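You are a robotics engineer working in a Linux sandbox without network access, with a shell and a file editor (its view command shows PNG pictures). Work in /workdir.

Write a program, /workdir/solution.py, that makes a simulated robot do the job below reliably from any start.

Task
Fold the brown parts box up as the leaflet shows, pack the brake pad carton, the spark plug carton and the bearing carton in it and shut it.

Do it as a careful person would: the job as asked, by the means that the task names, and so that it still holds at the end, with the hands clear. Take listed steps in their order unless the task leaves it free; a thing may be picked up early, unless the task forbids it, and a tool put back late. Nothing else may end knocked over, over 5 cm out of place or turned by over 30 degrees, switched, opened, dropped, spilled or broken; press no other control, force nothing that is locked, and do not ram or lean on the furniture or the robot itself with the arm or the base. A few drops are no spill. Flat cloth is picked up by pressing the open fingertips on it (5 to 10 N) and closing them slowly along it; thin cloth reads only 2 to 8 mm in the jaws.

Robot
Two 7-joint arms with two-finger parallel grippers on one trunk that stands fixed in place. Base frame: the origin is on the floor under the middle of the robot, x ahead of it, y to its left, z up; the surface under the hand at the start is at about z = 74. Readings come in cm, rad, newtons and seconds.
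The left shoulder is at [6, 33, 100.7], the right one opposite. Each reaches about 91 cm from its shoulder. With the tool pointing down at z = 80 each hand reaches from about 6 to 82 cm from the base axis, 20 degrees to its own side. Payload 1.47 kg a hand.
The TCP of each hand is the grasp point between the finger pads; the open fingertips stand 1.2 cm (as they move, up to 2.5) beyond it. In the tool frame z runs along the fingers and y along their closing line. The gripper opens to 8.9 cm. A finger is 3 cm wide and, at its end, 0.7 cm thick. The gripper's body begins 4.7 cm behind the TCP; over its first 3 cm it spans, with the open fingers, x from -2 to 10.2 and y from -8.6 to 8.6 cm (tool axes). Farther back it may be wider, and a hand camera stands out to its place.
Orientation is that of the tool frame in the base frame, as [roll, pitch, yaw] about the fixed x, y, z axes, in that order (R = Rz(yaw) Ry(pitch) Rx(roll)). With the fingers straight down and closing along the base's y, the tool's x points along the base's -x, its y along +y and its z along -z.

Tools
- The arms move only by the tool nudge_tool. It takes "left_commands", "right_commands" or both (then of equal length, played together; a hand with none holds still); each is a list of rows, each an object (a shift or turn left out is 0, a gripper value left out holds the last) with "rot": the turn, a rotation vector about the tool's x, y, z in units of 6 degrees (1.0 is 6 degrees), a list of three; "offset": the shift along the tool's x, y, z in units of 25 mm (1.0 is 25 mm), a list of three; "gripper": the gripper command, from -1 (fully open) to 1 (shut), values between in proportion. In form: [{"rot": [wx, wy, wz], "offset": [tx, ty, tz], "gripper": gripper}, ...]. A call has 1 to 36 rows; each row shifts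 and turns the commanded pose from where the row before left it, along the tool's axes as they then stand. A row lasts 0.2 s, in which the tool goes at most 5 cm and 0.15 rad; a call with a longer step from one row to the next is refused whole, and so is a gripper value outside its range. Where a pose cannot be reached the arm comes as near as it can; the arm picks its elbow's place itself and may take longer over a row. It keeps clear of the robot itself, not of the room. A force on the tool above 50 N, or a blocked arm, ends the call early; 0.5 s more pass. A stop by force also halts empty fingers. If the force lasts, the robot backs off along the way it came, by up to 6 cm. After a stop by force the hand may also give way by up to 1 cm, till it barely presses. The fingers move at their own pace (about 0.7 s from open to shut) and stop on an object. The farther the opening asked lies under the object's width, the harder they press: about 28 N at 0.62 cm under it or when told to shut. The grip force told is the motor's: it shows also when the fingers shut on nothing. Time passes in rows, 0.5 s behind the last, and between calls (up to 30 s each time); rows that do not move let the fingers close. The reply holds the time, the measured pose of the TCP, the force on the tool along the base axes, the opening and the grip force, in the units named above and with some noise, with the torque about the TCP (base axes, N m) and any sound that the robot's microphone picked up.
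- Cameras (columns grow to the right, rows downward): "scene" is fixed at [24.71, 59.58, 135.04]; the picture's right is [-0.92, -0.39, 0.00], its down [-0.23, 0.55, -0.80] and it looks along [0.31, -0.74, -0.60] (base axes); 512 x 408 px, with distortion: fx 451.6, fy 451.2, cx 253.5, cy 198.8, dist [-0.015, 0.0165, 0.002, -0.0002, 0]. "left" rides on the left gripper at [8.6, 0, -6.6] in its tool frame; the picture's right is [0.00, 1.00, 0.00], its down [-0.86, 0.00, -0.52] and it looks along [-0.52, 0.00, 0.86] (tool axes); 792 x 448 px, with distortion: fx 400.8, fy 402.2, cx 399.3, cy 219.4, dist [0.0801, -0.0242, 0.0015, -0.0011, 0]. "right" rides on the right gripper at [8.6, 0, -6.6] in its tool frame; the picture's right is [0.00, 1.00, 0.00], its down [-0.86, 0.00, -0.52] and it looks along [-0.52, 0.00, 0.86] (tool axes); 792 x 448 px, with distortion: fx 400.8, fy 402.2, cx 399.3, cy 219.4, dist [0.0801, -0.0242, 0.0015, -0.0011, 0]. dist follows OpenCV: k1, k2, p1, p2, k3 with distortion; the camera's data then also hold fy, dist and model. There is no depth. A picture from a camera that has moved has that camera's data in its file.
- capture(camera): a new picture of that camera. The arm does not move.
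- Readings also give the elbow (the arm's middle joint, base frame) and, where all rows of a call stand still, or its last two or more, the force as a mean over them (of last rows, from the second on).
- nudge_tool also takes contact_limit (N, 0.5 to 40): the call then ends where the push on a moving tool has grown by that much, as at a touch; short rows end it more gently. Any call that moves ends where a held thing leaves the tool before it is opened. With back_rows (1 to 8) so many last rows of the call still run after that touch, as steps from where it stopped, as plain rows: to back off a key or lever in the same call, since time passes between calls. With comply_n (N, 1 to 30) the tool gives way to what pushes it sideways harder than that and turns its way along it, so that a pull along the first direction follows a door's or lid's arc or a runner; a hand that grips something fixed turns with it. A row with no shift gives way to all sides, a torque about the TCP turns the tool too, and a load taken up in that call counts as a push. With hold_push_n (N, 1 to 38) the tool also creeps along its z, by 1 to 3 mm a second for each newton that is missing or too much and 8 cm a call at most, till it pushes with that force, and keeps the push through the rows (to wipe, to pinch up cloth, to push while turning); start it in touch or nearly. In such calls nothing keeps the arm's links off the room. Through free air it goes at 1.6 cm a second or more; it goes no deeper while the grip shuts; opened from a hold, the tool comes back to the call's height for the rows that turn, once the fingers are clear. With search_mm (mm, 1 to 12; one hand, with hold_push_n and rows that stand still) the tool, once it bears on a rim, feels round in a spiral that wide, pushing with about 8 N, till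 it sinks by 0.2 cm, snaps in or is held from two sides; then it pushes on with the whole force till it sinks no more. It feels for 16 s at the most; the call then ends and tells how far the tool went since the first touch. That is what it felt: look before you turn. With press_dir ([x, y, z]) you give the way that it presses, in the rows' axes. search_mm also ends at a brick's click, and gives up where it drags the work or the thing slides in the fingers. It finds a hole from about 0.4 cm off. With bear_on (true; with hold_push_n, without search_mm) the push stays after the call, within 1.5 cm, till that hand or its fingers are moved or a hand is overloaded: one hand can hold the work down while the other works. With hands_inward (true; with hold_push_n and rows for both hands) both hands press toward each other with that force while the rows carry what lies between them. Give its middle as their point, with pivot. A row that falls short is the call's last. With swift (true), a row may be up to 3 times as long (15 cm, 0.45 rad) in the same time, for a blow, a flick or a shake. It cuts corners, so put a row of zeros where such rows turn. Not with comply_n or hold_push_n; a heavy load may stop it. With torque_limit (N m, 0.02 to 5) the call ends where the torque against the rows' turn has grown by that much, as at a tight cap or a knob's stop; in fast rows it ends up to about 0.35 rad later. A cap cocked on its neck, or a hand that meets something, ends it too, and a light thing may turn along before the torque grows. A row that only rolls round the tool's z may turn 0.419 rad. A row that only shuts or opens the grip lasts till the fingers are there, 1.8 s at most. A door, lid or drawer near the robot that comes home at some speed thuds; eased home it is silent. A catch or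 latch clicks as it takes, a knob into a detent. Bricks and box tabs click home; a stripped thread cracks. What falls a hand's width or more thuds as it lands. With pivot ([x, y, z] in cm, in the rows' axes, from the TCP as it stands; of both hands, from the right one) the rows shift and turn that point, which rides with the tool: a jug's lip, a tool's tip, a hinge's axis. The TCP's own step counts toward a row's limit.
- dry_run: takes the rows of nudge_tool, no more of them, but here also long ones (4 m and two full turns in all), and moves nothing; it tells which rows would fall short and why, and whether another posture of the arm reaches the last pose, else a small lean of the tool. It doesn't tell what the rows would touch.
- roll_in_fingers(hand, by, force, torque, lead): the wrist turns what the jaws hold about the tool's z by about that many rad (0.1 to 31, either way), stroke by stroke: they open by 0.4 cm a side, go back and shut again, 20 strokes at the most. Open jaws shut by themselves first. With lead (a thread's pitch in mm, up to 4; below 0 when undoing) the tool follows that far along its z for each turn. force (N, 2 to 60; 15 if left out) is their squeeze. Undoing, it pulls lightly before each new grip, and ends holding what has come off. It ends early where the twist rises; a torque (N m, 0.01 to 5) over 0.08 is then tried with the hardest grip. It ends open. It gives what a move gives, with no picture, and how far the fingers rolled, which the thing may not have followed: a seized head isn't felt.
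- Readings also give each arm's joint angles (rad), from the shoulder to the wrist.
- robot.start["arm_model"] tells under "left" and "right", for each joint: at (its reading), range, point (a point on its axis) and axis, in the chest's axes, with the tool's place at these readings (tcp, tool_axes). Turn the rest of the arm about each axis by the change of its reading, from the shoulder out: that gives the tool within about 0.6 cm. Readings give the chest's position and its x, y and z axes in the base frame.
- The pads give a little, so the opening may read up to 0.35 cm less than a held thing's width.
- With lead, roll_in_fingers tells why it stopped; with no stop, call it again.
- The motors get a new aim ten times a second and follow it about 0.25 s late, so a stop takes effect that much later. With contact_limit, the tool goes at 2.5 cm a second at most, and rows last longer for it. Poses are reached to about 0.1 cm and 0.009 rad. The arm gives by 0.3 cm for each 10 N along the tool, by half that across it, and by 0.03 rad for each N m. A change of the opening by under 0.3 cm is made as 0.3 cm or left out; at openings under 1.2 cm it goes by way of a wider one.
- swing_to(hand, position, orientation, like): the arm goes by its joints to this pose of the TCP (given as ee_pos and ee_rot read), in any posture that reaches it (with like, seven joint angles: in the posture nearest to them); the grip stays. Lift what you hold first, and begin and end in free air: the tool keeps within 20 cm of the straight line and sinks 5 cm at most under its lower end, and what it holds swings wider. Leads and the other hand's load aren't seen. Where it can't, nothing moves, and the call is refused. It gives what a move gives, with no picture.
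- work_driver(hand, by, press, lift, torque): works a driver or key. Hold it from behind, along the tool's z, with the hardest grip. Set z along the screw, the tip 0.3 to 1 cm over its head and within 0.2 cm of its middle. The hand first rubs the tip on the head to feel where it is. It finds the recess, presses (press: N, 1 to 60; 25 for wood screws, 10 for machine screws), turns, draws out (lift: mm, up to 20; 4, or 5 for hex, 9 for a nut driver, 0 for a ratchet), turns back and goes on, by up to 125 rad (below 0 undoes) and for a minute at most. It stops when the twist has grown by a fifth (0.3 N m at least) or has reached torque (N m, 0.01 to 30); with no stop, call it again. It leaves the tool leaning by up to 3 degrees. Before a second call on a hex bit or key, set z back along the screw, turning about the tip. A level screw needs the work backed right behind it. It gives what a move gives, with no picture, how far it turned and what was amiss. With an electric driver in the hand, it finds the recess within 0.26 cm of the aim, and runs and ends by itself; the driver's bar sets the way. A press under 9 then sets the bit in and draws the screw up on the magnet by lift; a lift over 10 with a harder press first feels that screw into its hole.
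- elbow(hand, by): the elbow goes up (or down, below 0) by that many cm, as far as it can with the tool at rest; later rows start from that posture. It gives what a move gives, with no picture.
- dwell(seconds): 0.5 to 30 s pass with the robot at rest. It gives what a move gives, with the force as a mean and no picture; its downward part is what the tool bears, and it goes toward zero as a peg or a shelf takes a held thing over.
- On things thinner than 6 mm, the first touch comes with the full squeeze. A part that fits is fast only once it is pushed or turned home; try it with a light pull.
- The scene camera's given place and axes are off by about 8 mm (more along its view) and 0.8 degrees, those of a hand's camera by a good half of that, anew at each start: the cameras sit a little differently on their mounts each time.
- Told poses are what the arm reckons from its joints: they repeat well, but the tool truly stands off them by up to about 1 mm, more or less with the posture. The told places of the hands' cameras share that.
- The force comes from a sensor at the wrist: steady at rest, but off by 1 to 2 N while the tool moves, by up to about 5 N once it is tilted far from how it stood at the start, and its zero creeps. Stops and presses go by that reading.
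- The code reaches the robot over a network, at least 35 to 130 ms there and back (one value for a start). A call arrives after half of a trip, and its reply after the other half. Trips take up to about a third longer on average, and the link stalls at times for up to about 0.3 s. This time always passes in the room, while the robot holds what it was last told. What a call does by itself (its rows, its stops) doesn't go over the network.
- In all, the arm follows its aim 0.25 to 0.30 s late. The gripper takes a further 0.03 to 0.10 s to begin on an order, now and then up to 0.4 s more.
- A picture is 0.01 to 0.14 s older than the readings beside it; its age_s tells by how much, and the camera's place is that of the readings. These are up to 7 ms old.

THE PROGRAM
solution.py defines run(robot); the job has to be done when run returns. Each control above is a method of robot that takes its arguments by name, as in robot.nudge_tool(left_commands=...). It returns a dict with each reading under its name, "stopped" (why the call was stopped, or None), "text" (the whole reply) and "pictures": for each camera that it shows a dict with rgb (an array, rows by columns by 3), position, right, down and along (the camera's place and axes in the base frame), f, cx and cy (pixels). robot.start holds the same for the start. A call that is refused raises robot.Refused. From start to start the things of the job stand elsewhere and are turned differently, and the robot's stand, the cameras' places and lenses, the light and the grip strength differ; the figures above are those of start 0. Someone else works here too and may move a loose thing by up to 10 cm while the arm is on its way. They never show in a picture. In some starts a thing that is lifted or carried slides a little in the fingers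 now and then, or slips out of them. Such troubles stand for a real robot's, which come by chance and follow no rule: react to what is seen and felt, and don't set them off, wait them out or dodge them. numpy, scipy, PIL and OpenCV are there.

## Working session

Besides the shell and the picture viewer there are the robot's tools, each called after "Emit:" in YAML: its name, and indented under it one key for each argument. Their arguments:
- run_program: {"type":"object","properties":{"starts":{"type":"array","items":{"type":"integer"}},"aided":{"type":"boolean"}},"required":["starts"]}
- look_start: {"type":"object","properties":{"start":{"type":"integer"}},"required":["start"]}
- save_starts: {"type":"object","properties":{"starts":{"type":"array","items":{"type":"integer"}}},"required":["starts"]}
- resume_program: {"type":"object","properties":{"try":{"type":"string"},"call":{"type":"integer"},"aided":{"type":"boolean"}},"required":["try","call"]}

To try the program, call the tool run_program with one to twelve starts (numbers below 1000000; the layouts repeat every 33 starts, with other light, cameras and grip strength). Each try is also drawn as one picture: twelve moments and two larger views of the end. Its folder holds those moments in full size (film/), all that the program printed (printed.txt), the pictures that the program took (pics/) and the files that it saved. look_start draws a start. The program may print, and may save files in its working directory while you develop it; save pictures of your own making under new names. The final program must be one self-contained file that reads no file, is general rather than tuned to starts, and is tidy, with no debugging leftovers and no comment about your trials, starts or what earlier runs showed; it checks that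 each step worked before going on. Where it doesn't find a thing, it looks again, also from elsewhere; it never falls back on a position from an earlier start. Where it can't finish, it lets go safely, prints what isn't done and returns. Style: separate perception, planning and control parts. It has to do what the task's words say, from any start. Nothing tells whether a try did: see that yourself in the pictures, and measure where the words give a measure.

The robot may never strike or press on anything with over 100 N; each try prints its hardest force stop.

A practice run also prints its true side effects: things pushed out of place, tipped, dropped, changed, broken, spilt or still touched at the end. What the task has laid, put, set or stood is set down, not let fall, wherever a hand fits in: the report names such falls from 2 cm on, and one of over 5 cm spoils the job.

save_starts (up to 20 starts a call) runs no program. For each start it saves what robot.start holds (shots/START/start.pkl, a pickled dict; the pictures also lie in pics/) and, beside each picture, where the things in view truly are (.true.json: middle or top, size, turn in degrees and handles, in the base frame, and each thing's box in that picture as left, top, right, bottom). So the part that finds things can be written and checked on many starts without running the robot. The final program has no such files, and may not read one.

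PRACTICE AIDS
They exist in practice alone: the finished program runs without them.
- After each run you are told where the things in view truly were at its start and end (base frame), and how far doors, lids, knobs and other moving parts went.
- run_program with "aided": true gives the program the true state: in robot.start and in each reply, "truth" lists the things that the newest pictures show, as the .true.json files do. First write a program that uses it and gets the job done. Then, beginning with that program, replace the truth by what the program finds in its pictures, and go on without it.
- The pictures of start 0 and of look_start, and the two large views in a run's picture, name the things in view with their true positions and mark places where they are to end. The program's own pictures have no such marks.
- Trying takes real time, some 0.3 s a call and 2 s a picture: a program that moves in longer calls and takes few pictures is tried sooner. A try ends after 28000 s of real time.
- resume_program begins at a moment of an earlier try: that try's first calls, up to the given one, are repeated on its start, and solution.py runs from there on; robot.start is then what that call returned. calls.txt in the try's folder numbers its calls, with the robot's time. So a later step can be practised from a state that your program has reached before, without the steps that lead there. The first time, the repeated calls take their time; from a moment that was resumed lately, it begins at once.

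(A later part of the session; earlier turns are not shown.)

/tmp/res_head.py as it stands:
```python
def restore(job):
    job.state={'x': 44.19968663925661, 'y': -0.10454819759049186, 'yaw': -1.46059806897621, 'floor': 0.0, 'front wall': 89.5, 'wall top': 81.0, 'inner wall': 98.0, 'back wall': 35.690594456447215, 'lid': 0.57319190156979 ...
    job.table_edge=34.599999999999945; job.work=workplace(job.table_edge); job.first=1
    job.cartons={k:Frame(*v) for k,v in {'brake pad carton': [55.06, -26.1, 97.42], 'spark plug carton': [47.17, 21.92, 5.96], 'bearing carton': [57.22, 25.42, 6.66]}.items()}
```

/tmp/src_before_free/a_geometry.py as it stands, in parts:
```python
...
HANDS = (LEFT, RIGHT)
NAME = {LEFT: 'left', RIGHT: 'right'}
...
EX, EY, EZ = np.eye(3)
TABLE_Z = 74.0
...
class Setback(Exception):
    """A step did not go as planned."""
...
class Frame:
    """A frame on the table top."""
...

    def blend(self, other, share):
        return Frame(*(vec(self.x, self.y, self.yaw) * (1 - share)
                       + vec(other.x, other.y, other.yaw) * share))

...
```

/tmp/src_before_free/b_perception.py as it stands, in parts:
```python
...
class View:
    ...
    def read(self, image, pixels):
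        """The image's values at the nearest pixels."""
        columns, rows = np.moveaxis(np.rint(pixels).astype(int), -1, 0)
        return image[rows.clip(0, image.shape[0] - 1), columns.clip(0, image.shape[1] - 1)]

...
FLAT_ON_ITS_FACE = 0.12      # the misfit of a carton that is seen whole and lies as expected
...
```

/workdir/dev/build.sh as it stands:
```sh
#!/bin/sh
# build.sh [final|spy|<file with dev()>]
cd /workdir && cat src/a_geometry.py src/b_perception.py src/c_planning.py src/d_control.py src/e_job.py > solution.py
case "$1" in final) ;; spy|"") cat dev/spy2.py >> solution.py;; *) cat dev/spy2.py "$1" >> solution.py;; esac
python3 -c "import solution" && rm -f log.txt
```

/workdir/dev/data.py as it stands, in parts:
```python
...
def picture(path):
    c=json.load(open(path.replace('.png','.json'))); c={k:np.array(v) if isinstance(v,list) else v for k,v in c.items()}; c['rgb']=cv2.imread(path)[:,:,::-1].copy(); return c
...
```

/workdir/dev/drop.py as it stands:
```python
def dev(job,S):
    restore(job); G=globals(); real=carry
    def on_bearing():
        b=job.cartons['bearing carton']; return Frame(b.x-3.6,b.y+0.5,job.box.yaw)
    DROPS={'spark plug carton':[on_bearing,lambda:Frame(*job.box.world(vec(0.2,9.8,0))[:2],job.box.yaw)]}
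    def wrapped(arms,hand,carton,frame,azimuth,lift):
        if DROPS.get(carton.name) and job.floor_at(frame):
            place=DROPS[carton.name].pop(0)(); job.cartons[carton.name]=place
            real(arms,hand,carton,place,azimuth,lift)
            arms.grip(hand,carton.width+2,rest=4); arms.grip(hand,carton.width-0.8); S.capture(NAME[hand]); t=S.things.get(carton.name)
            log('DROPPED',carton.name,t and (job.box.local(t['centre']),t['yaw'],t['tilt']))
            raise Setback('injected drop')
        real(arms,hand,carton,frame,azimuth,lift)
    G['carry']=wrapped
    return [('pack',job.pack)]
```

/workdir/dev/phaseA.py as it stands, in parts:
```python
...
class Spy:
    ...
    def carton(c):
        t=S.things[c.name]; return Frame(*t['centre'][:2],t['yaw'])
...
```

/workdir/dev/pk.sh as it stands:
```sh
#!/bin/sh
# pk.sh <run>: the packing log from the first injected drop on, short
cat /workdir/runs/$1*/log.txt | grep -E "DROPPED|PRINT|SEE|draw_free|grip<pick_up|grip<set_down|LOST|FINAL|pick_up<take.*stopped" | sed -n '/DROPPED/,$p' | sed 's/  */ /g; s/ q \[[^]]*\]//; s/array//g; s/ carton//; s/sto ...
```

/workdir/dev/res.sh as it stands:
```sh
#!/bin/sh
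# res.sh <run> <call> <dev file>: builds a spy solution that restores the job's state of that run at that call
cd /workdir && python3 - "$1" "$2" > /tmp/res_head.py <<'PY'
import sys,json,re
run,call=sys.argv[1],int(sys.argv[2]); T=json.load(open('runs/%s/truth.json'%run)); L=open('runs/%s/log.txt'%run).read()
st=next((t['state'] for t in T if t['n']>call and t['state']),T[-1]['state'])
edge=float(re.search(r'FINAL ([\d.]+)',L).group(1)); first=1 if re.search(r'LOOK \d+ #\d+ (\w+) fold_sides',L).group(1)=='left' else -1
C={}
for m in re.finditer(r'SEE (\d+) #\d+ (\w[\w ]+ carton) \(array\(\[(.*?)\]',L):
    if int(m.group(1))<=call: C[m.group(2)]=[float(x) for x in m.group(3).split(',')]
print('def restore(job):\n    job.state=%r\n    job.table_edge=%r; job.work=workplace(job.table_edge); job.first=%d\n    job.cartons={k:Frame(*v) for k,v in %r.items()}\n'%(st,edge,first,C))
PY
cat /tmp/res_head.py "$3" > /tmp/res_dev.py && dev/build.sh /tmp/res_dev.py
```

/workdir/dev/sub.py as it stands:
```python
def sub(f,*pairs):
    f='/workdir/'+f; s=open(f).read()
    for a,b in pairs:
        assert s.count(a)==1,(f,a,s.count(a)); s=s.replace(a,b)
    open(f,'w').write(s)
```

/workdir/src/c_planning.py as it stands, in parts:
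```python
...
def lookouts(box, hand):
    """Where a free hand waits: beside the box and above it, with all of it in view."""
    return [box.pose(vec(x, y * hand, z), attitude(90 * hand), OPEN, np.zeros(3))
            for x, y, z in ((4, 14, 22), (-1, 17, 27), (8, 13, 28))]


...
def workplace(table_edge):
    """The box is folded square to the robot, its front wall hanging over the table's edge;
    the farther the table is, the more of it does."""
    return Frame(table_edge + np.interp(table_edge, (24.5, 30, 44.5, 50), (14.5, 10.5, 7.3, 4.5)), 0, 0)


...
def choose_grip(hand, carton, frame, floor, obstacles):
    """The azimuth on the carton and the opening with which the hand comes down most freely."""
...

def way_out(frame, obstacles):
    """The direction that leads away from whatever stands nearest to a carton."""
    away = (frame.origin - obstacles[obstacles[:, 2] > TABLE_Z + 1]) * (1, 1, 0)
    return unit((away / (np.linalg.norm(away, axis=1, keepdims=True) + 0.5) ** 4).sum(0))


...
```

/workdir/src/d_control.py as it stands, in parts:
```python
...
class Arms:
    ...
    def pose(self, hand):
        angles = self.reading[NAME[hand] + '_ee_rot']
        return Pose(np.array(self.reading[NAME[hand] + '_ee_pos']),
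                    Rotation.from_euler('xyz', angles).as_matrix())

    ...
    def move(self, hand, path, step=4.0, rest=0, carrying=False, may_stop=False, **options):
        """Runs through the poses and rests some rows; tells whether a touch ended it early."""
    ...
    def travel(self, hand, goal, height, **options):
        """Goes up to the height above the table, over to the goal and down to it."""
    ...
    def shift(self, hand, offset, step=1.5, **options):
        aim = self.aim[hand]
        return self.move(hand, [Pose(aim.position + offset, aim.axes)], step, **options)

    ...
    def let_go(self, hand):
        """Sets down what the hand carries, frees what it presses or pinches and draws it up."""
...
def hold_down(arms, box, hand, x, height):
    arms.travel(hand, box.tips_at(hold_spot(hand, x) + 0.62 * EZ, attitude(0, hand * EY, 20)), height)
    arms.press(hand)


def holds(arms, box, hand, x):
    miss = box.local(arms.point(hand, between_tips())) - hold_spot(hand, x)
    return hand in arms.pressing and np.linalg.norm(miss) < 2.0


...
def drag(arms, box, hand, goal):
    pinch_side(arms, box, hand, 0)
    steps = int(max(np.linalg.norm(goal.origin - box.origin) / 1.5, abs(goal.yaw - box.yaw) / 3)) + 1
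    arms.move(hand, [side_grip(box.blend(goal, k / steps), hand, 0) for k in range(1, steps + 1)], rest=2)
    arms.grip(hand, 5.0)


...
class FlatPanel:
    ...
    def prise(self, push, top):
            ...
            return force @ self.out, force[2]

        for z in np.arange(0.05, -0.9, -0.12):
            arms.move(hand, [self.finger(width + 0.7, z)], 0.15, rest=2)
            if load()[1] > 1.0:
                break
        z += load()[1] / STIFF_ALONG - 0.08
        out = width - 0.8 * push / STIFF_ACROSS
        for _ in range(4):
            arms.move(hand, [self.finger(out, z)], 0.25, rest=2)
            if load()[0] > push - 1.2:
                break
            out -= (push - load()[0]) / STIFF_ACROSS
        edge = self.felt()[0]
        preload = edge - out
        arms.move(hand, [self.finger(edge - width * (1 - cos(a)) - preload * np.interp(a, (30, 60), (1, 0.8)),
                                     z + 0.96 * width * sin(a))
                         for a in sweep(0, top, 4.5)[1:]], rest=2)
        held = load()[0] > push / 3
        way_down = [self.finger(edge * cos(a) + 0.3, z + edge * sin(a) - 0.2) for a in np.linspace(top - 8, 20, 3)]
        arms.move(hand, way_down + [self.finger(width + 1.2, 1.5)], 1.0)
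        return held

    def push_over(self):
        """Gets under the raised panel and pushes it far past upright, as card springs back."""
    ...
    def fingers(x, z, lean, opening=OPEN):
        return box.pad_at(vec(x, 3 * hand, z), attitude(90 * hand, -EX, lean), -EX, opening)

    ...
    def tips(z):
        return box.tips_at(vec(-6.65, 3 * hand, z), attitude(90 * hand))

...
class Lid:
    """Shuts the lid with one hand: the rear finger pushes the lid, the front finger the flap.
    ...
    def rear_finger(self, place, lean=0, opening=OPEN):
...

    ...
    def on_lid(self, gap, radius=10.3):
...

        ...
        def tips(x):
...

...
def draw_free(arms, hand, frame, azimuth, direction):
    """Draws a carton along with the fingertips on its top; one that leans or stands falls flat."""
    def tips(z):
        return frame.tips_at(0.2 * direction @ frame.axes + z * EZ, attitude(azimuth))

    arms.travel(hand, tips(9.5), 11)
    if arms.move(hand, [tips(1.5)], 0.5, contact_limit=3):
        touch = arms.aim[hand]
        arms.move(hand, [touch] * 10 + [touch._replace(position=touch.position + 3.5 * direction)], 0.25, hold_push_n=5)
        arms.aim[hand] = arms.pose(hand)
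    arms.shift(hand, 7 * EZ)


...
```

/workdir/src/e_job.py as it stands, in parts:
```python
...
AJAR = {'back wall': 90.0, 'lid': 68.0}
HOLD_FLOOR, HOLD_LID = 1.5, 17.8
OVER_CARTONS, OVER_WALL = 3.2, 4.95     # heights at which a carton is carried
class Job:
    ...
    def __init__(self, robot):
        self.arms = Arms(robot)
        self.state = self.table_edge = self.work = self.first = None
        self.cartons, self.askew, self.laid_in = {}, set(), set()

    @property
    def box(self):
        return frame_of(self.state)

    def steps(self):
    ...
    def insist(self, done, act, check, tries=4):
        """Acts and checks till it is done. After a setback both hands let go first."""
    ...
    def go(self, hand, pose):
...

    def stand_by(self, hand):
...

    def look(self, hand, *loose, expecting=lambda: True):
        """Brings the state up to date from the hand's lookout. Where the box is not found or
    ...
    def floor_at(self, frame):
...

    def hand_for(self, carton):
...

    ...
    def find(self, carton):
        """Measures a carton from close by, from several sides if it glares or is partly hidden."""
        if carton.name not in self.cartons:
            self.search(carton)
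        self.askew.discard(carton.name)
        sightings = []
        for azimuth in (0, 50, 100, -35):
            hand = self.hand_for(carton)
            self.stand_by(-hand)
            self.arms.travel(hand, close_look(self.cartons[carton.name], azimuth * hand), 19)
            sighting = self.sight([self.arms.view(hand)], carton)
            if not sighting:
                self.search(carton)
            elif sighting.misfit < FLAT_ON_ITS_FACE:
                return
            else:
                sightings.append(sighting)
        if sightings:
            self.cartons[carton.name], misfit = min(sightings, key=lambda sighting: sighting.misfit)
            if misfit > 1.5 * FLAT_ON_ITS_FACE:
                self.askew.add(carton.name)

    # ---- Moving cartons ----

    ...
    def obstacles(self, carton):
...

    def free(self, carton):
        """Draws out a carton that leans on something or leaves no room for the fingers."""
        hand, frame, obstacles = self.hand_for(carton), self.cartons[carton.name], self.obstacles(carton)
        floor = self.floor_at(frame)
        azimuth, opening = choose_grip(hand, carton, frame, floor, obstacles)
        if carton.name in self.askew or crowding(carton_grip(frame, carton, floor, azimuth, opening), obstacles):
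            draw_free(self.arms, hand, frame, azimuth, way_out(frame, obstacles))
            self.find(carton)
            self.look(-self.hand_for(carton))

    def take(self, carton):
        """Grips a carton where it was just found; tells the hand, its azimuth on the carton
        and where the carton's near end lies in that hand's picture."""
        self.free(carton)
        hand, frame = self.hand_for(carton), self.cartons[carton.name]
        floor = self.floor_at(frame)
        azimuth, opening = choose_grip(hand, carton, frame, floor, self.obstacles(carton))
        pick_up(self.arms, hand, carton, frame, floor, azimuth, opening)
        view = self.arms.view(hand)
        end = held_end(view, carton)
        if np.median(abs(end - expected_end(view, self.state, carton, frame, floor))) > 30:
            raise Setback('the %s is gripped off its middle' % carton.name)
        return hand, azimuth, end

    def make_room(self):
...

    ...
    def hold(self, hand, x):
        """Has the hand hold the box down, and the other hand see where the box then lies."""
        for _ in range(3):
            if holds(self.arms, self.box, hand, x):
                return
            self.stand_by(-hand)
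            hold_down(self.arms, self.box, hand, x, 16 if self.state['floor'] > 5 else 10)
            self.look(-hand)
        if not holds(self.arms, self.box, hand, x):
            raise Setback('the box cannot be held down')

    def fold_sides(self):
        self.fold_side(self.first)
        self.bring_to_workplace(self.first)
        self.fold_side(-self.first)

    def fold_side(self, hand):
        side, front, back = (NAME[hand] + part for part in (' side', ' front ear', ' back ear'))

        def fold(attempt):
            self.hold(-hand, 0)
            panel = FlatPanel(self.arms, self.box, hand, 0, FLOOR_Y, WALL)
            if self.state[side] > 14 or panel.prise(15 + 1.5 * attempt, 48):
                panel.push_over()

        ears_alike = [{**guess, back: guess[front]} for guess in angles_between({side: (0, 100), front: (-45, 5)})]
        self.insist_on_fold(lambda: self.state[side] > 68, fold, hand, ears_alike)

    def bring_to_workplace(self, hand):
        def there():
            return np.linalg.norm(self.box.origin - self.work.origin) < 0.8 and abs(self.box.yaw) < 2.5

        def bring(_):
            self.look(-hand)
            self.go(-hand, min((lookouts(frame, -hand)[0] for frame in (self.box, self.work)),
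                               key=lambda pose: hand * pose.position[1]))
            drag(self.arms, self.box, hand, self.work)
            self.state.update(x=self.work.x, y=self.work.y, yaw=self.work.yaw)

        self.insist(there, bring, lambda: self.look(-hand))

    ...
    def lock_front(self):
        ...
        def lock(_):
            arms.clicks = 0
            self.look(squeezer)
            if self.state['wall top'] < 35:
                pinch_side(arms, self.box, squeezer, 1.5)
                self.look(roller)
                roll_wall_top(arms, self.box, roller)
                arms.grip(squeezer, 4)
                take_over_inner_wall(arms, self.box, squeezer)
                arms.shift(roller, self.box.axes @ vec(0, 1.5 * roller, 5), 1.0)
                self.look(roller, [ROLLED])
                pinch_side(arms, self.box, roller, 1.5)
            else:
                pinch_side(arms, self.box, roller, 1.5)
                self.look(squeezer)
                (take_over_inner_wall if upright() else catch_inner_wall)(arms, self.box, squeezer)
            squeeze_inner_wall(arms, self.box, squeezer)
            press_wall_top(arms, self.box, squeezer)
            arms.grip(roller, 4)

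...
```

```bash
cd /workdir; dev/pk.sh 048 | awk '/^SEE/{if(p!="")last=$0; else last=$0; p=1; next}{if(p){print last; p=0}; print}' | head -70
```

```text
DROPPED spark plug (([ 7.62, 25.89, 2.6 ]), 175.0, 18)
PRINT Setback: injected drop.
SEE 37 #12 spark plug (([52.05, 24.95, -0.87]), 'm0.11', ([-0.15, 0.15, 0.13])) 17
 41 545.7 l grip<pick_up<take [ 7.06 25.2 3.6 ] F [0.6 0.1 0.7] op 2.42 18.4 
PRINT Setback: the spark plug is gripped off its middle.
SEE 47 #15 spark plug (([52.04, 24.9 , -0.27]), 'm0.09', ([-0.06, 0.2 , -0.27])) 17
 51 559.7 l grip<pick_up<take [ 7.03 25.18 3.66] F [ 0.3 -0.3 0.6] op 2.42 18.5 
PRINT Setback: the spark plug is gripped off its middle.
SEE 57 #18 spark plug (([52.05, 24.84, 0.06]), 'm0.10', ([-0.05, 0.14, 0.06])) 17
 61 573.6 l grip<pick_up<take [ 7.17 25.09 3.63] F [0.7 0.2 0.3] op 2.42 18.1 
PRINT Setback: the spark plug is gripped off its middle.
SEE 67 #21 spark plug (([52.01, 24.72, 1.02]), 'm0.09', ([-0.09, 0.12, 0.02])) 16
 71 587.6 l grip<pick_up<take [ 7.12 24.94 3.62] F [ 0.5 -0.2 0.8] op 2.42 18.7 
PRINT Setback: the spark plug is gripped off its middle.
SEE 77 #24 spark plug (([51.97, 24.62, 1.5 ]), 'm0.09', ([-0.13, 0.12, 0.5 ])) 16
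 81 601.6 l grip<pick_up<take [ 7.03 24.86 3.59] F [ 1. -0.3 0.5] op 2.42 18.7 
PRINT Setback: the spark plug is gripped off its middle.
SEE 87 #27 spark plug (([51.97, 24.55, 2.07]), 'm0.09', ([-0.03, 0.15, 0.07])) 16
PRINT SETBACK pack it did not work in 6 attempts
FINAL 34.599999999999945 {x: np.float64(44.3), y: np.float64(-0.2), yaw: np.float64(-1.4), floor: 0.0, front w
```

```bash
cd /workdir; cat > /tmp/p.py <<'EOF'
exec(open('dev/sub.py').read())
sub('src/e_job.py',('''        self.askew.discard(carton.name)
        sightings = []''','''        sightings = []'''),('''            draw_free(self.arms, hand, frame, azimuth, way_out(frame, obstacles))
''','''            draw_free(self.arms, hand, frame, azimuth, way_out(frame, obstacles))
            self.askew.discard(carton.name)
'''),('''            raise Setback('the %s is gripped off its middle' % carton.name)
''','''            self.askew.add(carton.name)
            raise Setback('the %s is gripped askew or off its middle' % carton.name)
'''))
sub('src/d_control.py',('''one that leans or stands falls flat."""''','''one that leans on something falls flat."""'''))
EOF
python3 /tmp/p.py; dev/res.sh 044_start41 165 dev/drop.py
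```

```text
(no output)
```

Emit:
resume_program:
  try: "044_start41"
  call: 165
  aided: true

```text
start 41: the program ran to its end; ended at 728 s after 152 calls; force stops 0; side effects: none; picture: runs/049_start41/film.png
truly, at the start (base frame, cm): brown parts box middle [56.1, 3.0, 74.1], turned -81.0 degrees; brake pad carton middle [55.1, -26.0, 75.3], turned 98.0 degrees; brown parts box inside top [56.2, 3.0, 74.3], turned -81.0 degrees; spark plug carton middle [47.2, 21.8, 75.2], turned -174.0 degrees; bearing carton middle [57.2, 25.4, 75.0], turned -85.0 degrees; brown parts box right front ear middle [48.3, -9.6, 74.1], turned to -0.0 degrees (shut 90.0, open 0.0); brown parts box left front ear middle [45.0, 12.8, 74.1], turned to -0.0 degrees (shut 90.0, open 0.0); brown parts box right side middle [57.7, -8.2, 74.1], turned to 0.0 degrees (shut 90.0, open 0.0); brown parts box inner wall middle [42.0, 0.9, 74.1], turned to 0.0 degrees (shut 90.0, open 0.0); brown parts box wall top middle [44.4, 1.2, 74.1], turned to -0.0 degrees (shut 90.0, open 0.0); brown parts box left side middle [54.4, 14.2, 74.1], turned to 0.0 degrees (shut 90.0, open 0.0); brown parts box front wall middle [46.8, 1.6, 74.1], turned to -0.0 degrees (shut 90.0, open 0.0); brown parts box left back ear middle [63.5, 15.5, 74.1], turned to 0.0 degrees (shut 90.0, open 0.0); brown parts box right back ear middle [66.9, -6.8, 74.1], turned to 0.0 degrees (shut 90.0, open 0.0); brown parts box back wall middle [65.3, 4.4, 74.1], turned to -0.0 degrees (shut 90.0, open 0.0)
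truly, at the end (base frame, cm): brown parts box middle [44.3, -0.2, 74.1], turned -92.0 degrees; brake pad carton middle [44.5, -4.5, 75.6], turned 178.0 degrees; brown parts box inside top [44.5, -0.2, 74.3], turned -92.0 degrees; spark plug carton middle [44.4, 1.2, 75.5], turned 178.0 degrees; bearing carton middle [44.6, 5.2, 75.3], turned -91.0 degrees; brown parts box left side middle [44.6, 9.0, 76.3], turned to 89.7 degrees (shut 90.0, open 0.0); brown parts box left back ear middle [51.2, 6.4, 76.3], turned to 92.1 degrees (shut 90.0, open 0.0); brown parts box wall top middle [37.5, 0.0, 78.5], turned to 81.0 degrees (shut 90.0, open 0.0); brown parts box left front ear middle [37.7, 6.5, 76.3], turned to 89.5 degrees (shut 90.0, open 0.0); brown parts box inner wall middle [37.9, 0.0, 76.4], turned to 97.9 degrees (shut 90.0, open 0.0); brown parts box front wall middle [37.1, 0.0, 76.3], turned to 89.4 degrees (shut 90.0, open 0.0); brown parts box back wall middle [53.3, -0.4, 75.4], turned to 35.0 degrees (shut 90.0, open 0.0); brown parts box left lid wing middle [60.0, 8.1, 81.9], turned to 88.7 degrees (shut 90.0, open 0.0); brown parts box lid middle [60.4, -0.6, 80.5], turned to 0.2 degrees (shut 90.0, open 0.0); brown parts box right back ear middle [50.9, -7.1, 76.3], turned to 91.8 degrees (shut 90.0, open 0.0); brown parts box right side middle [44.1, -9.3, 76.3], turned to 89.8 degrees (shut 90.0, open 0.0)
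truly, parts that move: brown parts box right front ear turns from 90 (shut) to 0 (open) degrees: -0 at the start, -0 to 89.5 on the way, 89.5 at the end; brown parts box left front ear turns from 90 (shut) to 0 (open) degrees: -0 at the start, -0 to 89.5 on the way, 89.5 at the end; brown parts box right side turns from 90 (shut) to 0 (open) degrees: 0 at the start, 0 to 89.8 on the way, 89.8 at the end; brown parts box inner wall turns from 90 (shut) to 0 (open) degrees: 0 at the start, 0 to 97.9 on the way, 97.9 at the end; brown parts box wall top turns from 90 (shut) to 0 (open) degrees: -0 at the start, -0 to 81 on the way, 81 at the end; brown parts box left side turns from 90 (shut) to 0 (open) degrees: 0 at the start, 0 to 89.7 on the way, 89.7 at the end; brown parts box front wall turns from 90 (shut) to 0 (open) degrees: -0 at the start, -0 to 89.4 on the way, 89.4 at the end; brown parts box left back ear turns from 90 (shut) to 0 (open) degrees: 0 at the start, 0 to 92.1 on the way, 92.1 at the end
Setback: injected drop.
Setback: the spark plug carton is gripped askew or off its middle.
Setback: the spark plug carton is gripped askew or off its middle.
Setback: the spark plug carton is gripped askew or off its middle.
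Setback: injected drop.
```

```bash
cd /workdir; dev/pk.sh 049 | awk '/^SEE/{if(p!="")last=$0; else last=$0; p=1; next}{if(p){print last; p=0}; print}' | head -50
```

```text
DROPPED spark plug (([ 7.9 , 25.59, 2.6 ]), 177.0, 19)
PRINT Setback: injected drop.
SEE 37 #12 spark plug (([52.21, 24.69, 1.45]), 'm0.12', ([-0.09, 0.19, -0.55])) 17
 41 546.1 l grip<pick_up<take [ 7.33 24.97 3.65] F [ 0.6 -0.2 0.2] op 2.42 18.6 
PRINT Setback: the spark plug is gripped askew or off its middle.
SEE 47 #15 spark plug (([52.16, 24.63, 2.81]), 'm0.09', ([-0.14, 0.13, 0.81])) 17
 49 556.0 l travel<draw_free<free [ 7.03 24.92 11.87] F [0.4 0.2 0.6] op 0.0 19.7 
 50 559.2 l draw_free<free<take [ 7.09 24.88 6.46] F [ 0.5 -0.3 0.9] op 0.0 19.6 ['STOP 13 (left hand): the fo
 51 564.6 l draw_free<free<take [ 3.63 24.94 5.42] F [ 1.1 -0.1 3.2] op 0.0 19.7 
 52 566.3 l shift<draw_free<free [ 3.57 24.88 12.3 ] F [ 0.5 -0.3 0.6] op 0.0 19.4 
SEE 54 #17 spark plug (([52.19, 24.48, 4.72]), 'm0.09', ([-0.11, 0.18, 0.72])) 17
 58 574.2 l grip<pick_up<take [ 7.32 24.71 3.6 ] F [0. 0. 0.5] op 2.42 17.5 
PRINT Setback: the spark plug is gripped askew or off its middle.
SEE 64 #20 spark plug (([52.17, 24.52, 4.76]), 'm0.09', ([-0.03, 0.12, 0.76])) 17
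 66 584.1 l travel<draw_free<free [ 7.12 24.86 11.94] F [ 0.9 -0.3 0.4] op 0.0 21.1 
 67 587.4 l draw_free<free<take [ 7.1 24.72 6.44] F [ 0.2 -0.2 0.5] op 0.0 20.5 ['STOP 14 (left hand): the for
 68 592.9 l draw_free<free<take [ 3.51 24.84 5.39] F [0.6 0. 0.6] op 0.0 20.2 
 69 594.5 l shift<draw_free<free [ 3.55 24.79 12.32] F [ 0.5 -0.3 0.3] op 0.0 20.2 
SEE 71 #22 spark plug (([ 52.21, 24.47, 185.15]), 'm0.09', ([-0.09, 0.17, 0.15])) 16
 75 602.5 l grip<pick_up<take [ 7.31 24.71 3.64] F [ 0.3 -0.1 0.3] op 2.42 18.9 
PRINT Setback: the spark plug is gripped askew or off its middle.
SEE 81 #25 spark plug (([52.19, 24.53, 5.21]), 'm0.09', ([-0.01, 0.13, 0.21])) 16
 83 612.4 l travel<draw_free<free [ 6.99 24.79 12.01] F [ 0.4 -0.1 0.2] op 0.0 18.0 
 84 615.8 l draw_free<free<take [ 7. 24.79 6.39] F [ 0.4 -0.2 0.7] op 0.0 18.6 ['STOP 14 (left hand): the forc
 85 621.2 l draw_free<free<take [ 3.52 24.81 5.38] F [0.6 0.5 1.1] op 0.0 18.7 
 86 622.8 l shift<draw_free<free [ 3.47 24.79 12.29] F [ 0.2 0. -0.2] op 0.0 18.5 
SEE 88 #27 spark plug (([ 52.21, 24.43, 185.52]), 'm0.09', ([0.01, 0.13, 0.52])) 16
 92 630.6 l grip<pick_up<take [ 7.26 24.69 3.64] F [ 0.5 0.3 -0.2] op 2.42 17.7 
DROPPED spark plug (([ 0.79, 10.59, 1.2 ]), 176.0, 90)
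PRINT Setback: injected drop.
SEE 105 #33 spark plug (([45.45, 10.72, -4.03]), 'm0.07', ([ 0.15, 0.22, -0.03])) 90
 107 650.4 l travel<draw_free<free [ 0.88 11.01 11.95] F [0.2 0.1 0.1] op 0.0 16.3 
 108 654.4 l draw_free<free<take [ 0.89 11.02 4.82] F [0.3 0.5 0.7] op 0.0 16.4 ['STOP 17 (left hand): the for
 109 659.9 l draw_free<free<take [ 0.85 14.36 4.8 ] F [ 0.6 -1.9 4.8] op 0.0 19.2 
 110 661.5 l shift<draw_free<free [ 0.77 14.45 11.59] F [0.3 0.4 0.6] op 0.0 16.4 
SEE 112 #35 spark plug (([ 45.63, 13.76, 175.03]), 'm0.06', ([ 0.23, 0.06, -0.97])) 90
 116 669.6 l grip<pick_up<take [ 0.9 13.86 3.63] F [0.5 0. 0.3] op 2.42 18.7 
 123 678.9 l grip<set_down<bring [0.29 1.48 3.94] F [0.1 0.4 0.2] op 3.12 0.0 
SEE 129 #41 bearing (([57.64, 25.67, 94.79]), 'm0.06', ([ 0.04, 0.17, -0.21])) 
 132 694.1 l grip<pick_up<take [12.5 26.19 3.01] F [0.9 0.5 0.5] op 4.8 18.4 
 140 703.9 l grip<set_down<bring [0.25 5.46 3.33] F [0.2 0.2 0.4] op 5.54 0.0 
SEE 152 #49 bearing (([44.63, 5.39, 88.94]), 'm0.08', ([ 0.03, 0.19, -0.06])) 
FINAL 34.599999999999945 {x: np.float64(44.3), y: np.float64(-0.2), yaw: np.float64(-1.6), floor: 0.0, front w
```

```bash
cd /workdir; cat > /tmp/p.py <<'EOF'
exec(open('dev/sub.py').read())
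sub('src/e_job.py',('''            self.askew.discard(carton.name)
''',''),('''            self.askew.add(carton.name)
            raise Setback('the %s is gripped askew''','''            self.arms.shift(hand, 4 * way_out(frame, obstacles, self.table_edge) + 0.5 * EZ, 0.5, contact_limit=4)
            raise Setback('the %s is gripped askew'''),('''            self.cartons[carton.name], misfit = min(sightings, key=lambda sighting: sighting.misfit)
            if misfit > 1.5 * FLAT_ON_ITS_FACE:
                self.askew.add(carton.name)
''','''            self.cartons[carton.name] = min(sightings, key=lambda sighting: sighting.misfit).frame
'''),('''        self.cartons, self.askew, self.laid_in = {}, set(), set()
''','''        self.cartons, self.laid_in = {}, set()
'''),('''Draws out a carton that leans on something or leaves no room for the fingers.''','''Draws out a carton that lies so close to something that the fingers have no room.'''),
('''        if carton.name in self.askew or crowding''','''        if crowding'''),('''azimuth, way_out(frame, obstacles))''','''azimuth, way_out(frame, obstacles, self.table_edge))'''),
('''        hand, frame = self.hand_for(carton), self.cartons[carton.name]
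        floor = self.floor_at(frame)
        azimuth, opening = choose_grip(hand, carton, frame, floor, self.obstacles(carton))
''','''        hand, frame, obstacles = self.hand_for(carton), self.cartons[carton.name], self.obstacles(carton)
        floor = self.floor_at(frame)
        azimuth, opening = choose_grip(hand, carton, frame, floor, obstacles)
'''),('''        and where the carton's near end lies in that hand's picture."""''','''        and where the carton's near end lies in that hand's picture. A carton that turns out
        to lean on something is pulled off it."""'''))
sub('src/c_planning.py',('''def way_out(frame, obstacles):
    """The direction that leads away from whatever stands nearest to a carton."""
    away = (frame.origin - obstacles[obstacles[:, 2] > TABLE_Z + 1]) * (1, 1, 0)
''','''def way_out(frame, obstacles, table_edge):
    """The direction that leads away from what stands nearest to a carton and from the table's edge."""
    edge = [(table_edge, frame.y + y, TABLE_Z) for y in range(-8, 9)]
    away = (frame.origin - np.vstack([obstacles[obstacles[:, 2] > TABLE_Z + 1], edge])) * (1, 1, 0)
'''))
sub('src/d_control.py',('''    """Draws a carton along with the fingertips on its top; one that leans on something falls flat."""''','''    """Draws a carton along with the fingertips on its top."""'''),('''arms.travel(hand, tips(9.5), 11)
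    if arms.move(hand, [tips(1.5)]''','''arms.travel(hand, tips(6.5), 11)
    if arms.move(hand, [tips(1.5)]'''))
EOF
python3 /tmp/p.py; dev/res.sh 044_start41 165 dev/drop.py
```

```text
(no output)
```

Emit:
resume_program:
  try: "044_start41"
  call: 165
  aided: true

```text
start 41: the program ran to its end; ended at 715 s after 140 calls; force stops 0; side effects: none; picture: runs/050_start41/film.png
truly, at the start (base frame, cm): brown parts box middle [56.1, 3.0, 74.1], turned -81.0 degrees; brake pad carton middle [55.1, -26.0, 75.3], turned 98.0 degrees; brown parts box inside top [56.2, 3.0, 74.3], turned -81.0 degrees; spark plug carton middle [47.2, 21.8, 75.2], turned -174.0 degrees; bearing carton middle [57.2, 25.4, 75.0], turned -85.0 degrees; brown parts box right front ear middle [48.3, -9.6, 74.1], turned to -0.0 degrees (shut 90.0, open 0.0); brown parts box left front ear middle [45.0, 12.8, 74.1], turned to -0.0 degrees (shut 90.0, open 0.0); brown parts box right side middle [57.7, -8.2, 74.1], turned to 0.0 degrees (shut 90.0, open 0.0); brown parts box inner wall middle [42.0, 0.9, 74.1], turned to 0.0 degrees (shut 90.0, open 0.0); brown parts box wall top middle [44.4, 1.2, 74.1], turned to -0.0 degrees (shut 90.0, open 0.0); brown parts box left side middle [54.4, 14.2, 74.1], turned to 0.0 degrees (shut 90.0, open 0.0); brown parts box front wall middle [46.8, 1.6, 74.1], turned to -0.0 degrees (shut 90.0, open 0.0); brown parts box left back ear middle [63.5, 15.5, 74.1], turned to 0.0 degrees (shut 90.0, open 0.0); brown parts box right back ear middle [66.9, -6.8, 74.1], turned to 0.0 degrees (shut 90.0, open 0.0); brown parts box back wall middle [65.3, 4.4, 74.1], turned to -0.0 degrees (shut 90.0, open 0.0)
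truly, at the end (base frame, cm): brown parts box middle [44.3, -0.2, 74.1], turned -92.0 degrees; brake pad carton middle [44.4, -4.4, 75.6], turned 178.0 degrees; brown parts box inside top [44.5, -0.2, 74.3], turned -92.0 degrees; spark plug carton middle [44.3, 1.3, 75.5], turned 178.0 degrees; bearing carton middle [44.7, 5.2, 75.3], turned -92.0 degrees; brown parts box left side middle [44.6, 9.0, 76.3], turned to 89.7 degrees (shut 90.0, open 0.0); brown parts box left back ear middle [51.3, 6.3, 76.3], turned to 92.1 degrees (shut 90.0, open 0.0); brown parts box wall top middle [37.5, 0.0, 78.5], turned to 81.0 degrees (shut 90.0, open 0.0); brown parts box left front ear middle [37.7, 6.5, 76.3], turned to 89.5 degrees (shut 90.0, open 0.0); brown parts box inner wall middle [37.9, 0.0, 76.4], turned to 97.9 degrees (shut 90.0, open 0.0); brown parts box front wall middle [37.2, 0.0, 76.3], turned to 89.4 degrees (shut 90.0, open 0.0); brown parts box back wall middle [53.3, -0.4, 75.4], turned to 34.9 degrees (shut 90.0, open 0.0); brown parts box left lid wing middle [60.0, 8.1, 81.9], turned to 88.7 degrees (shut 90.0, open 0.0); brown parts box lid middle [60.5, -0.7, 80.4], turned to 0.2 degrees (shut 90.0, open 0.0); brown parts box right back ear middle [50.9, -7.1, 76.3], turned to 91.8 degrees (shut 90.0, open 0.0); brown parts box right side middle [44.1, -9.3, 76.3], turned to 89.8 degrees (shut 90.0, open 0.0)
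truly, parts that move: brown parts box right front ear turns from 90 (shut) to 0 (open) degrees: -0 at the start, -0 to 89.5 on the way, 89.5 at the end; brown parts box left front ear turns from 90 (shut) to 0 (open) degrees: -0 at the start, -0 to 89.5 on the way, 89.5 at the end; brown parts box right side turns from 90 (shut) to 0 (open) degrees: 0 at the start, 0 to 89.8 on the way, 89.8 at the end; brown parts box inner wall turns from 90 (shut) to 0 (open) degrees: 0 at the start, 0 to 97.9 on the way, 97.9 at the end; brown parts box wall top turns from 90 (shut) to 0 (open) degrees: -0 at the start, -0 to 81 on the way, 81 at the end; brown parts box left side turns from 90 (shut) to 0 (open) degrees: 0 at the start, 0 to 89.7 on the way, 89.7 at the end; brown parts box front wall turns from 90 (shut) to 0 (open) degrees: -0 at the start, -0 to 89.4 on the way, 89.4 at the end; brown parts box left back ear turns from 90 (shut) to 0 (open) degrees: 0 at the start, 0 to 92.1 on the way, 92.1 at the end
Setback: injected drop.
Setback: the spark plug carton is gripped askew or off its middle.
Setback: injected drop.
Setback: the spark plug carton is not between the fingers.
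```

```bash
cd /workdir; dev/pk.sh 050 | awk '/^SEE/{if(p!="")last=$0; else last=$0; p=1; next}{if(p){print last; p=0}; print}' | head -50
```

```text
DROPPED spark plug (([ 7.44, 25.77, 2.5 ]), 178.0, 18)
PRINT Setback: injected drop.
SEE 37 #12 spark plug (([52.15, 25.28, -0.57]), 'm0.11', ([-0.15, 0.08, -0.57])) 17
 41 545.8 l grip<pick_up<take [ 7.19 25.54 3.67] F [ 0.7 -0.1 0.6] op 2.42 18.5 
PRINT Setback: the spark plug is gripped askew or off its middle.
SEE 54 #18 spark plug (([ 48.74, 25.73, 178.68]), 'm0.07', ([ 0.04, 0.13, -0.32])) 
 58 575.7 l grip<pick_up<take [ 3.76 25.89 3.65] F [0.8 0.1 0.5] op 2.42 19.4 
DROPPED spark plug (([ 0.27, 10.65, 1.2 ]), 176.0, 90)
PRINT Setback: injected drop.
SEE 71 #24 spark plug (([44.96, 10.79, -4.01]), 'm0.07', ([ 0.16, 0.19, -0.01])) 90
 73 594.9 l travel<draw_free<free [ 0.37 11.1 8.87] F [ 0.6 -0.2 0.3] op 0.0 19.7 
 74 597.5 l draw_free<free<take [ 0.54 11.03 4.79] F [0.5 0.1 0.8] op 0.0 19.5 ['STOP 10 (left hand): the forc
 75 603.0 l draw_free<free<take [ 0.62 14.32 4.8 ] F [ 0.3 -2.1 5. ] op 0.0 19.1 
 76 604.6 l shift<draw_free<free [ 0.47 14.5 11.64] F [ 0.2 -0.4 0.1] op 0.0 20.0 
SEE 78 #26 spark plug (([ 45.36, 13.81, 175.49]), 'm0.06', ([ 0.16, 0.11, -0.51])) 90
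 82 612.5 l grip<pick_up<take [ 0.62 13.86 3.6 ] F [0.2 0. 0.1] op 1.64 0.0 
PRINT Setback: the spark plug is not between the fingers.
SEE 93 #31 spark plug (([55.19, 13.35, -2.75]), 'm0.07', ([0.09, 0.25, 1.25])) 90
 95 637.3 l travel<draw_free<free [10.38 14.04 9. ] F [0.3 0. 0.2] op 0.0 18.7 
 96 640.1 l draw_free<free<take [10.4 13.98 4.82] F [0.8 0.2 0.6] op 0.0 18.9 ['STOP 11 (left hand): the force
 97 645.5 l draw_free<free<take [10.26 17.44 4.96] F [-0.5 -1. 8.1] op 0.0 18.8 
 98 647.1 l shift<draw_free<free [10.15 17.42 11.63] F [0.3 0.2 0.4] op 0.0 19.2 
SEE 100 #33 spark plug (([55.32, 15.56, -4.75]), 'm0.06', ([ 0.22, 0.16, -0.75])) 90
 104 654.9 l grip<pick_up<take [10.48 15.98 3.58] F [0.7 0. 0.3] op 2.42 19.9 
 111 664.6 l grip<set_down<bring [0.2 1.48 3.89] F [0.3 0.2 0.2] op 3.12 0.1 
SEE 117 #39 bearing (([57.23, 25.61, 94.05]), 'm0.05', ([ 0.03, 0.11, -0.95])) 
 120 679.9 l grip<pick_up<take [12.03 26.11 3.03] F [0.4 0.7 0.8] op 4.8 19.0 
 128 690.0 l grip<set_down<bring [0.24 5.46 3.34] F [0.4 0.4 0.2] op 5.54 0.0 
SEE 140 #47 bearing (([44.63, 5.37, 88. ]), 'm0.08', ([-0.07, 0.17, -0. ])) 
FINAL 34.599999999999945 {x: np.float64(44.3), y: np.float64(-0.2), yaw: np.float64(-1.6), floor: 0.0, front w
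```

```bash
cd /workdir; cat > /tmp/p.py <<'EOF'
exec(open('dev/sub.py').read())
sub('src/e_job.py',('''        for _ in range(3):
            if holds(self.arms, self.box, hand, x):
                return
            self.stand_by(-hand)
            hold_down(self.arms, self.box, hand, x, 16 if self.state['floor'] > 5 else 10)
            self.look(-hand)
        if not holds(self.arms, self.box, hand, x):
            raise Setback('the box cannot be held down')
''','''        for _ in range(4):
            self.fetch_back()
            if holds(self.arms, self.box, hand, x):
                return
            self.stand_by(-hand)
            hold_down(self.arms, self.box, hand, x, 16 if self.state['floor'] > 5 else 10)
            self.look(-hand)
        raise Setback('the box cannot be held down')

    def fetch_back(self):
        """Drags the box back if it has been moved off the workplace."""
        has_handle = self.state[NAME[self.first] + ' side'] > SIDE_UP and self.state['floor'] < 5
        if has_handle and not self.box.near(self.work, 2.5, 12):
            self.make_room()
            self.bring_to_workplace()
'''),('''        self.bring_to_workplace(self.first)
''','''        self.bring_to_workplace()
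'''),('''self.state[side] > 68''','''self.state[side] > SIDE_UP'''),('''    def bring_to_workplace(self, hand):
        def there():
            return np.linalg.norm(self.box.origin - self.work.origin) < 0.8 and abs(self.box.yaw) < 2.5

''','''    def bring_to_workplace(self):
        hand = self.first

'''),('''        self.insist(there, bring, lambda''','''        self.insist(lambda: self.box.near(self.work, 0.8, 2.5), bring, lambda'''),
('''            self.look(squeezer)
            if self.state['wall top'] < 35:''','''            self.look(squeezer)
            self.fetch_back()
            if self.state['wall top'] < 35:'''),('''HOLD_FLOOR, HOLD_LID''','''SIDE_UP = 68
HOLD_FLOOR, HOLD_LID'''))
sub('src/a_geometry.py',('''    def blend(self''','''    def near(self, other, distance, angle):
        return np.linalg.norm(self.origin - other.origin) < distance and abs(self.yaw - other.yaw) < angle

    def blend(self'''))
EOF
python3 /tmp/p.py; grep -n "^==" runs/044_start49/log.txt; grep -n -A1 "^==" runs/044_start49/log.txt | cut -c1-60 | grep -v "==" | grep -v "^--"
```

```text
1:== find the blank and the cartons 0
14:== make room round the blank 69
28:== fold up the sides 95
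66:== fold in the ears 237
90:== raise the front wall 335
96:== roll the front wall over and lock it 367
130:== raise the back wall 460
142:== fold the lid's wings 501
176:== fold the lid's flap 613
194:== pack the cartons 688
291:== shut the lid 821
2-  1 6.2 r travel<survey [ 47.06 -19.98  30.01] F [ 0.1 -0.
15-  9 41.3 r travel<find<park [ 11.32 -22.17  13.91] F [-0.
29-  22 64.0 r travel<stand_by<hold [  4.1  -14.    22.06] F
67-  59 163.0 l travel<fold_ear<fold [ 7.13 13.33  4.59] F [
91-  82 233.6 r travel<raise_front_wall<lift [-17.46  -4.05 
97-  87 252.2 l shift<ease_off<travel [1.8  3.99 3.92] F [-0
131-  120 327.3 r travel<hold_down<hold [17.69 -4.07  3.14] 
143-  131 355.9 l travel<fold<insist_on_fold [17.81  8.52 11
177-  164 442.2 r travel<grip_tray<fold [ 4.26 -9.2   6.02] 
195-  181 501.8 r travel<find<pack_one [  6.98 -25.16  13.9 
292-  266 637.6 l travel<stand_by<close [ 3.94 14.02 22.02] 
```

```bash
cd /workdir; cat > dev/moved.py <<'EOF'
def dev(job,S):
    restore(job); arms=job.arms; arms.pressing={h for h in HANDS if arms.pose(h).position[2]<78}
    def displace(dx,dy,dyaw):
        def f():
            job.let_go(); job.look(-job.first); old=dict(job.state)
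            job.go(-job.first,min((lookouts(fr,-job.first)[0] for fr in (job.box,Frame(job.box.x+dx,job.box.y+dy,dyaw))),key=lambda p:job.first*p.position[1]))
            drag(arms,job.box,job.first,Frame(job.box.x+dx,job.box.y+dy,dyaw)); job.state=old
            for h in HANDS: job.stand_by(h)
        return f
    real=Lid.tuck; n=[0]
    def tuck(self):
        n[0]+=1
        if n[0]>1: return real(self)
        lid=self.on_lid(19)
        self.arms.move(self.hand,[self.rear_finger(self.on_lid(g)) for g in (19,15,12,9)],0.4,rest=3)
        raise Setback('injected lid failure')
    Lid.tuck=tuck
    st=job.steps()
    return [('displace',displace(7,5,0)),st[4],('displace',displace(4,-5,8)),st[5]]+st[6:]
EOF
dev/res.sh 044_start49 81 dev/moved.py
```

```text
(no output)
```

Emit:
resume_program:
  try: "044_start49"
  call: 81
  aided: true

```text
start 49: the program ran to its end; ended at 965 s after 291 calls; force stops 0; side effects: kit pads on the floor; kit spark on the floor; kit bearing on the floor; kitbox flap is still touched; picture: runs/051_start49/film.png
truly, at the start (base frame, cm): brown parts box middle [51.1, 2.2, 74.1], turned -116.0 degrees; brake pad carton middle [50.6, -22.8, 75.3], turned -62.0 degrees; brown parts box inside top [51.3, 2.1, 74.3], turned -116.0 degrees; spark plug carton middle [48.7, 27.2, 75.2], turned -34.0 degrees; bearing carton middle [57.8, 28.4, 75.0], turned -89.0 degrees; brown parts box left front ear middle [47.6, 16.5, 74.1], turned to -0.0 degrees (shut 90.0, open 0.0); brown parts box right front ear middle [37.6, -3.7, 74.1], turned to -0.0 degrees (shut 90.0, open 0.0); brown parts box right side middle [46.1, -8.0, 74.1], turned to 0.0 degrees (shut 90.0, open 0.0); brown parts box inner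 wall middle [38.3, 8.5, 74.1], turned to 0.0 degrees (shut 90.0, open 0.0); brown parts box wall top middle [40.5, 7.4, 74.1], turned to -0.0 degrees (shut 90.0, open 0.0); brown parts box left side middle [56.1, 12.3, 74.1], turned to 0.0 degrees (shut 90.0, open 0.0); brown parts box front wall middle [42.8, 6.3, 74.1], turned to -0.0 degrees (shut 90.0, open 0.0); brown parts box right back ear middle [54.4, -12.1, 74.1], turned to 0.0 degrees (shut 90.0, open 0.0); brown parts box back wall middle [59.5, -2.0, 74.1], turned to -0.0 degrees (shut 90.0, open 0.0); brown parts box left back ear middle [64.4, 8.2, 74.1], turned to 0.0 degrees (shut 90.0, open 0.0); brown parts box right lid wing middle [63.0, -15.2, 74.1], turned to 0.0 degrees (shut 90.0, open 0.0)
truly, at the end (base frame, cm): 
truly, parts that move: brown parts box left front ear turns from 90 (shut) to 0 (open) degrees: -0 at the start, -58.8 to 149.3 on the way, 89.5 at the end; brown parts box right front ear turns from 90 (shut) to 0 (open) degrees: -0 at the start, -69.7 to 148.5 on the way, 89.6 at the end; brown parts box right side turns from 90 (shut) to 0 (open) degrees: 0 at the start, 0 to 158.7 on the way, 91.2 at the end; brown parts box inner wall turns from 90 (shut) to 0 (open) degrees: 0 at the start, 0 to 109.1 on the way, 95.2 at the end; brown parts box wall top turns from 90 (shut) to 0 (open) degrees: -0 at the start, -0 to 98.5 on the way, 83.8 at the end; brown parts box left side turns from 90 (shut) to 0 (open) degrees: 0 at the start, 0 to 155.6 on the way, 90 at the end; brown parts box front wall turns from 90 (shut) to 0 (open) degrees: -0 at the start, -0 to 90.6 on the way, 89.3 at the end; brown parts box right back ear turns from 90 (shut) to 0 (open) degrees: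 0 at the start, -69.7 to 172.1 on the way, 89.2 at the end
Setback: it slipped out of the left hand.
Setback: it slipped out of the left hand.
Setback: injected lid failure.
Setback: the flap did not go in.
SETBACK shut the lid the box does not look as expected
```

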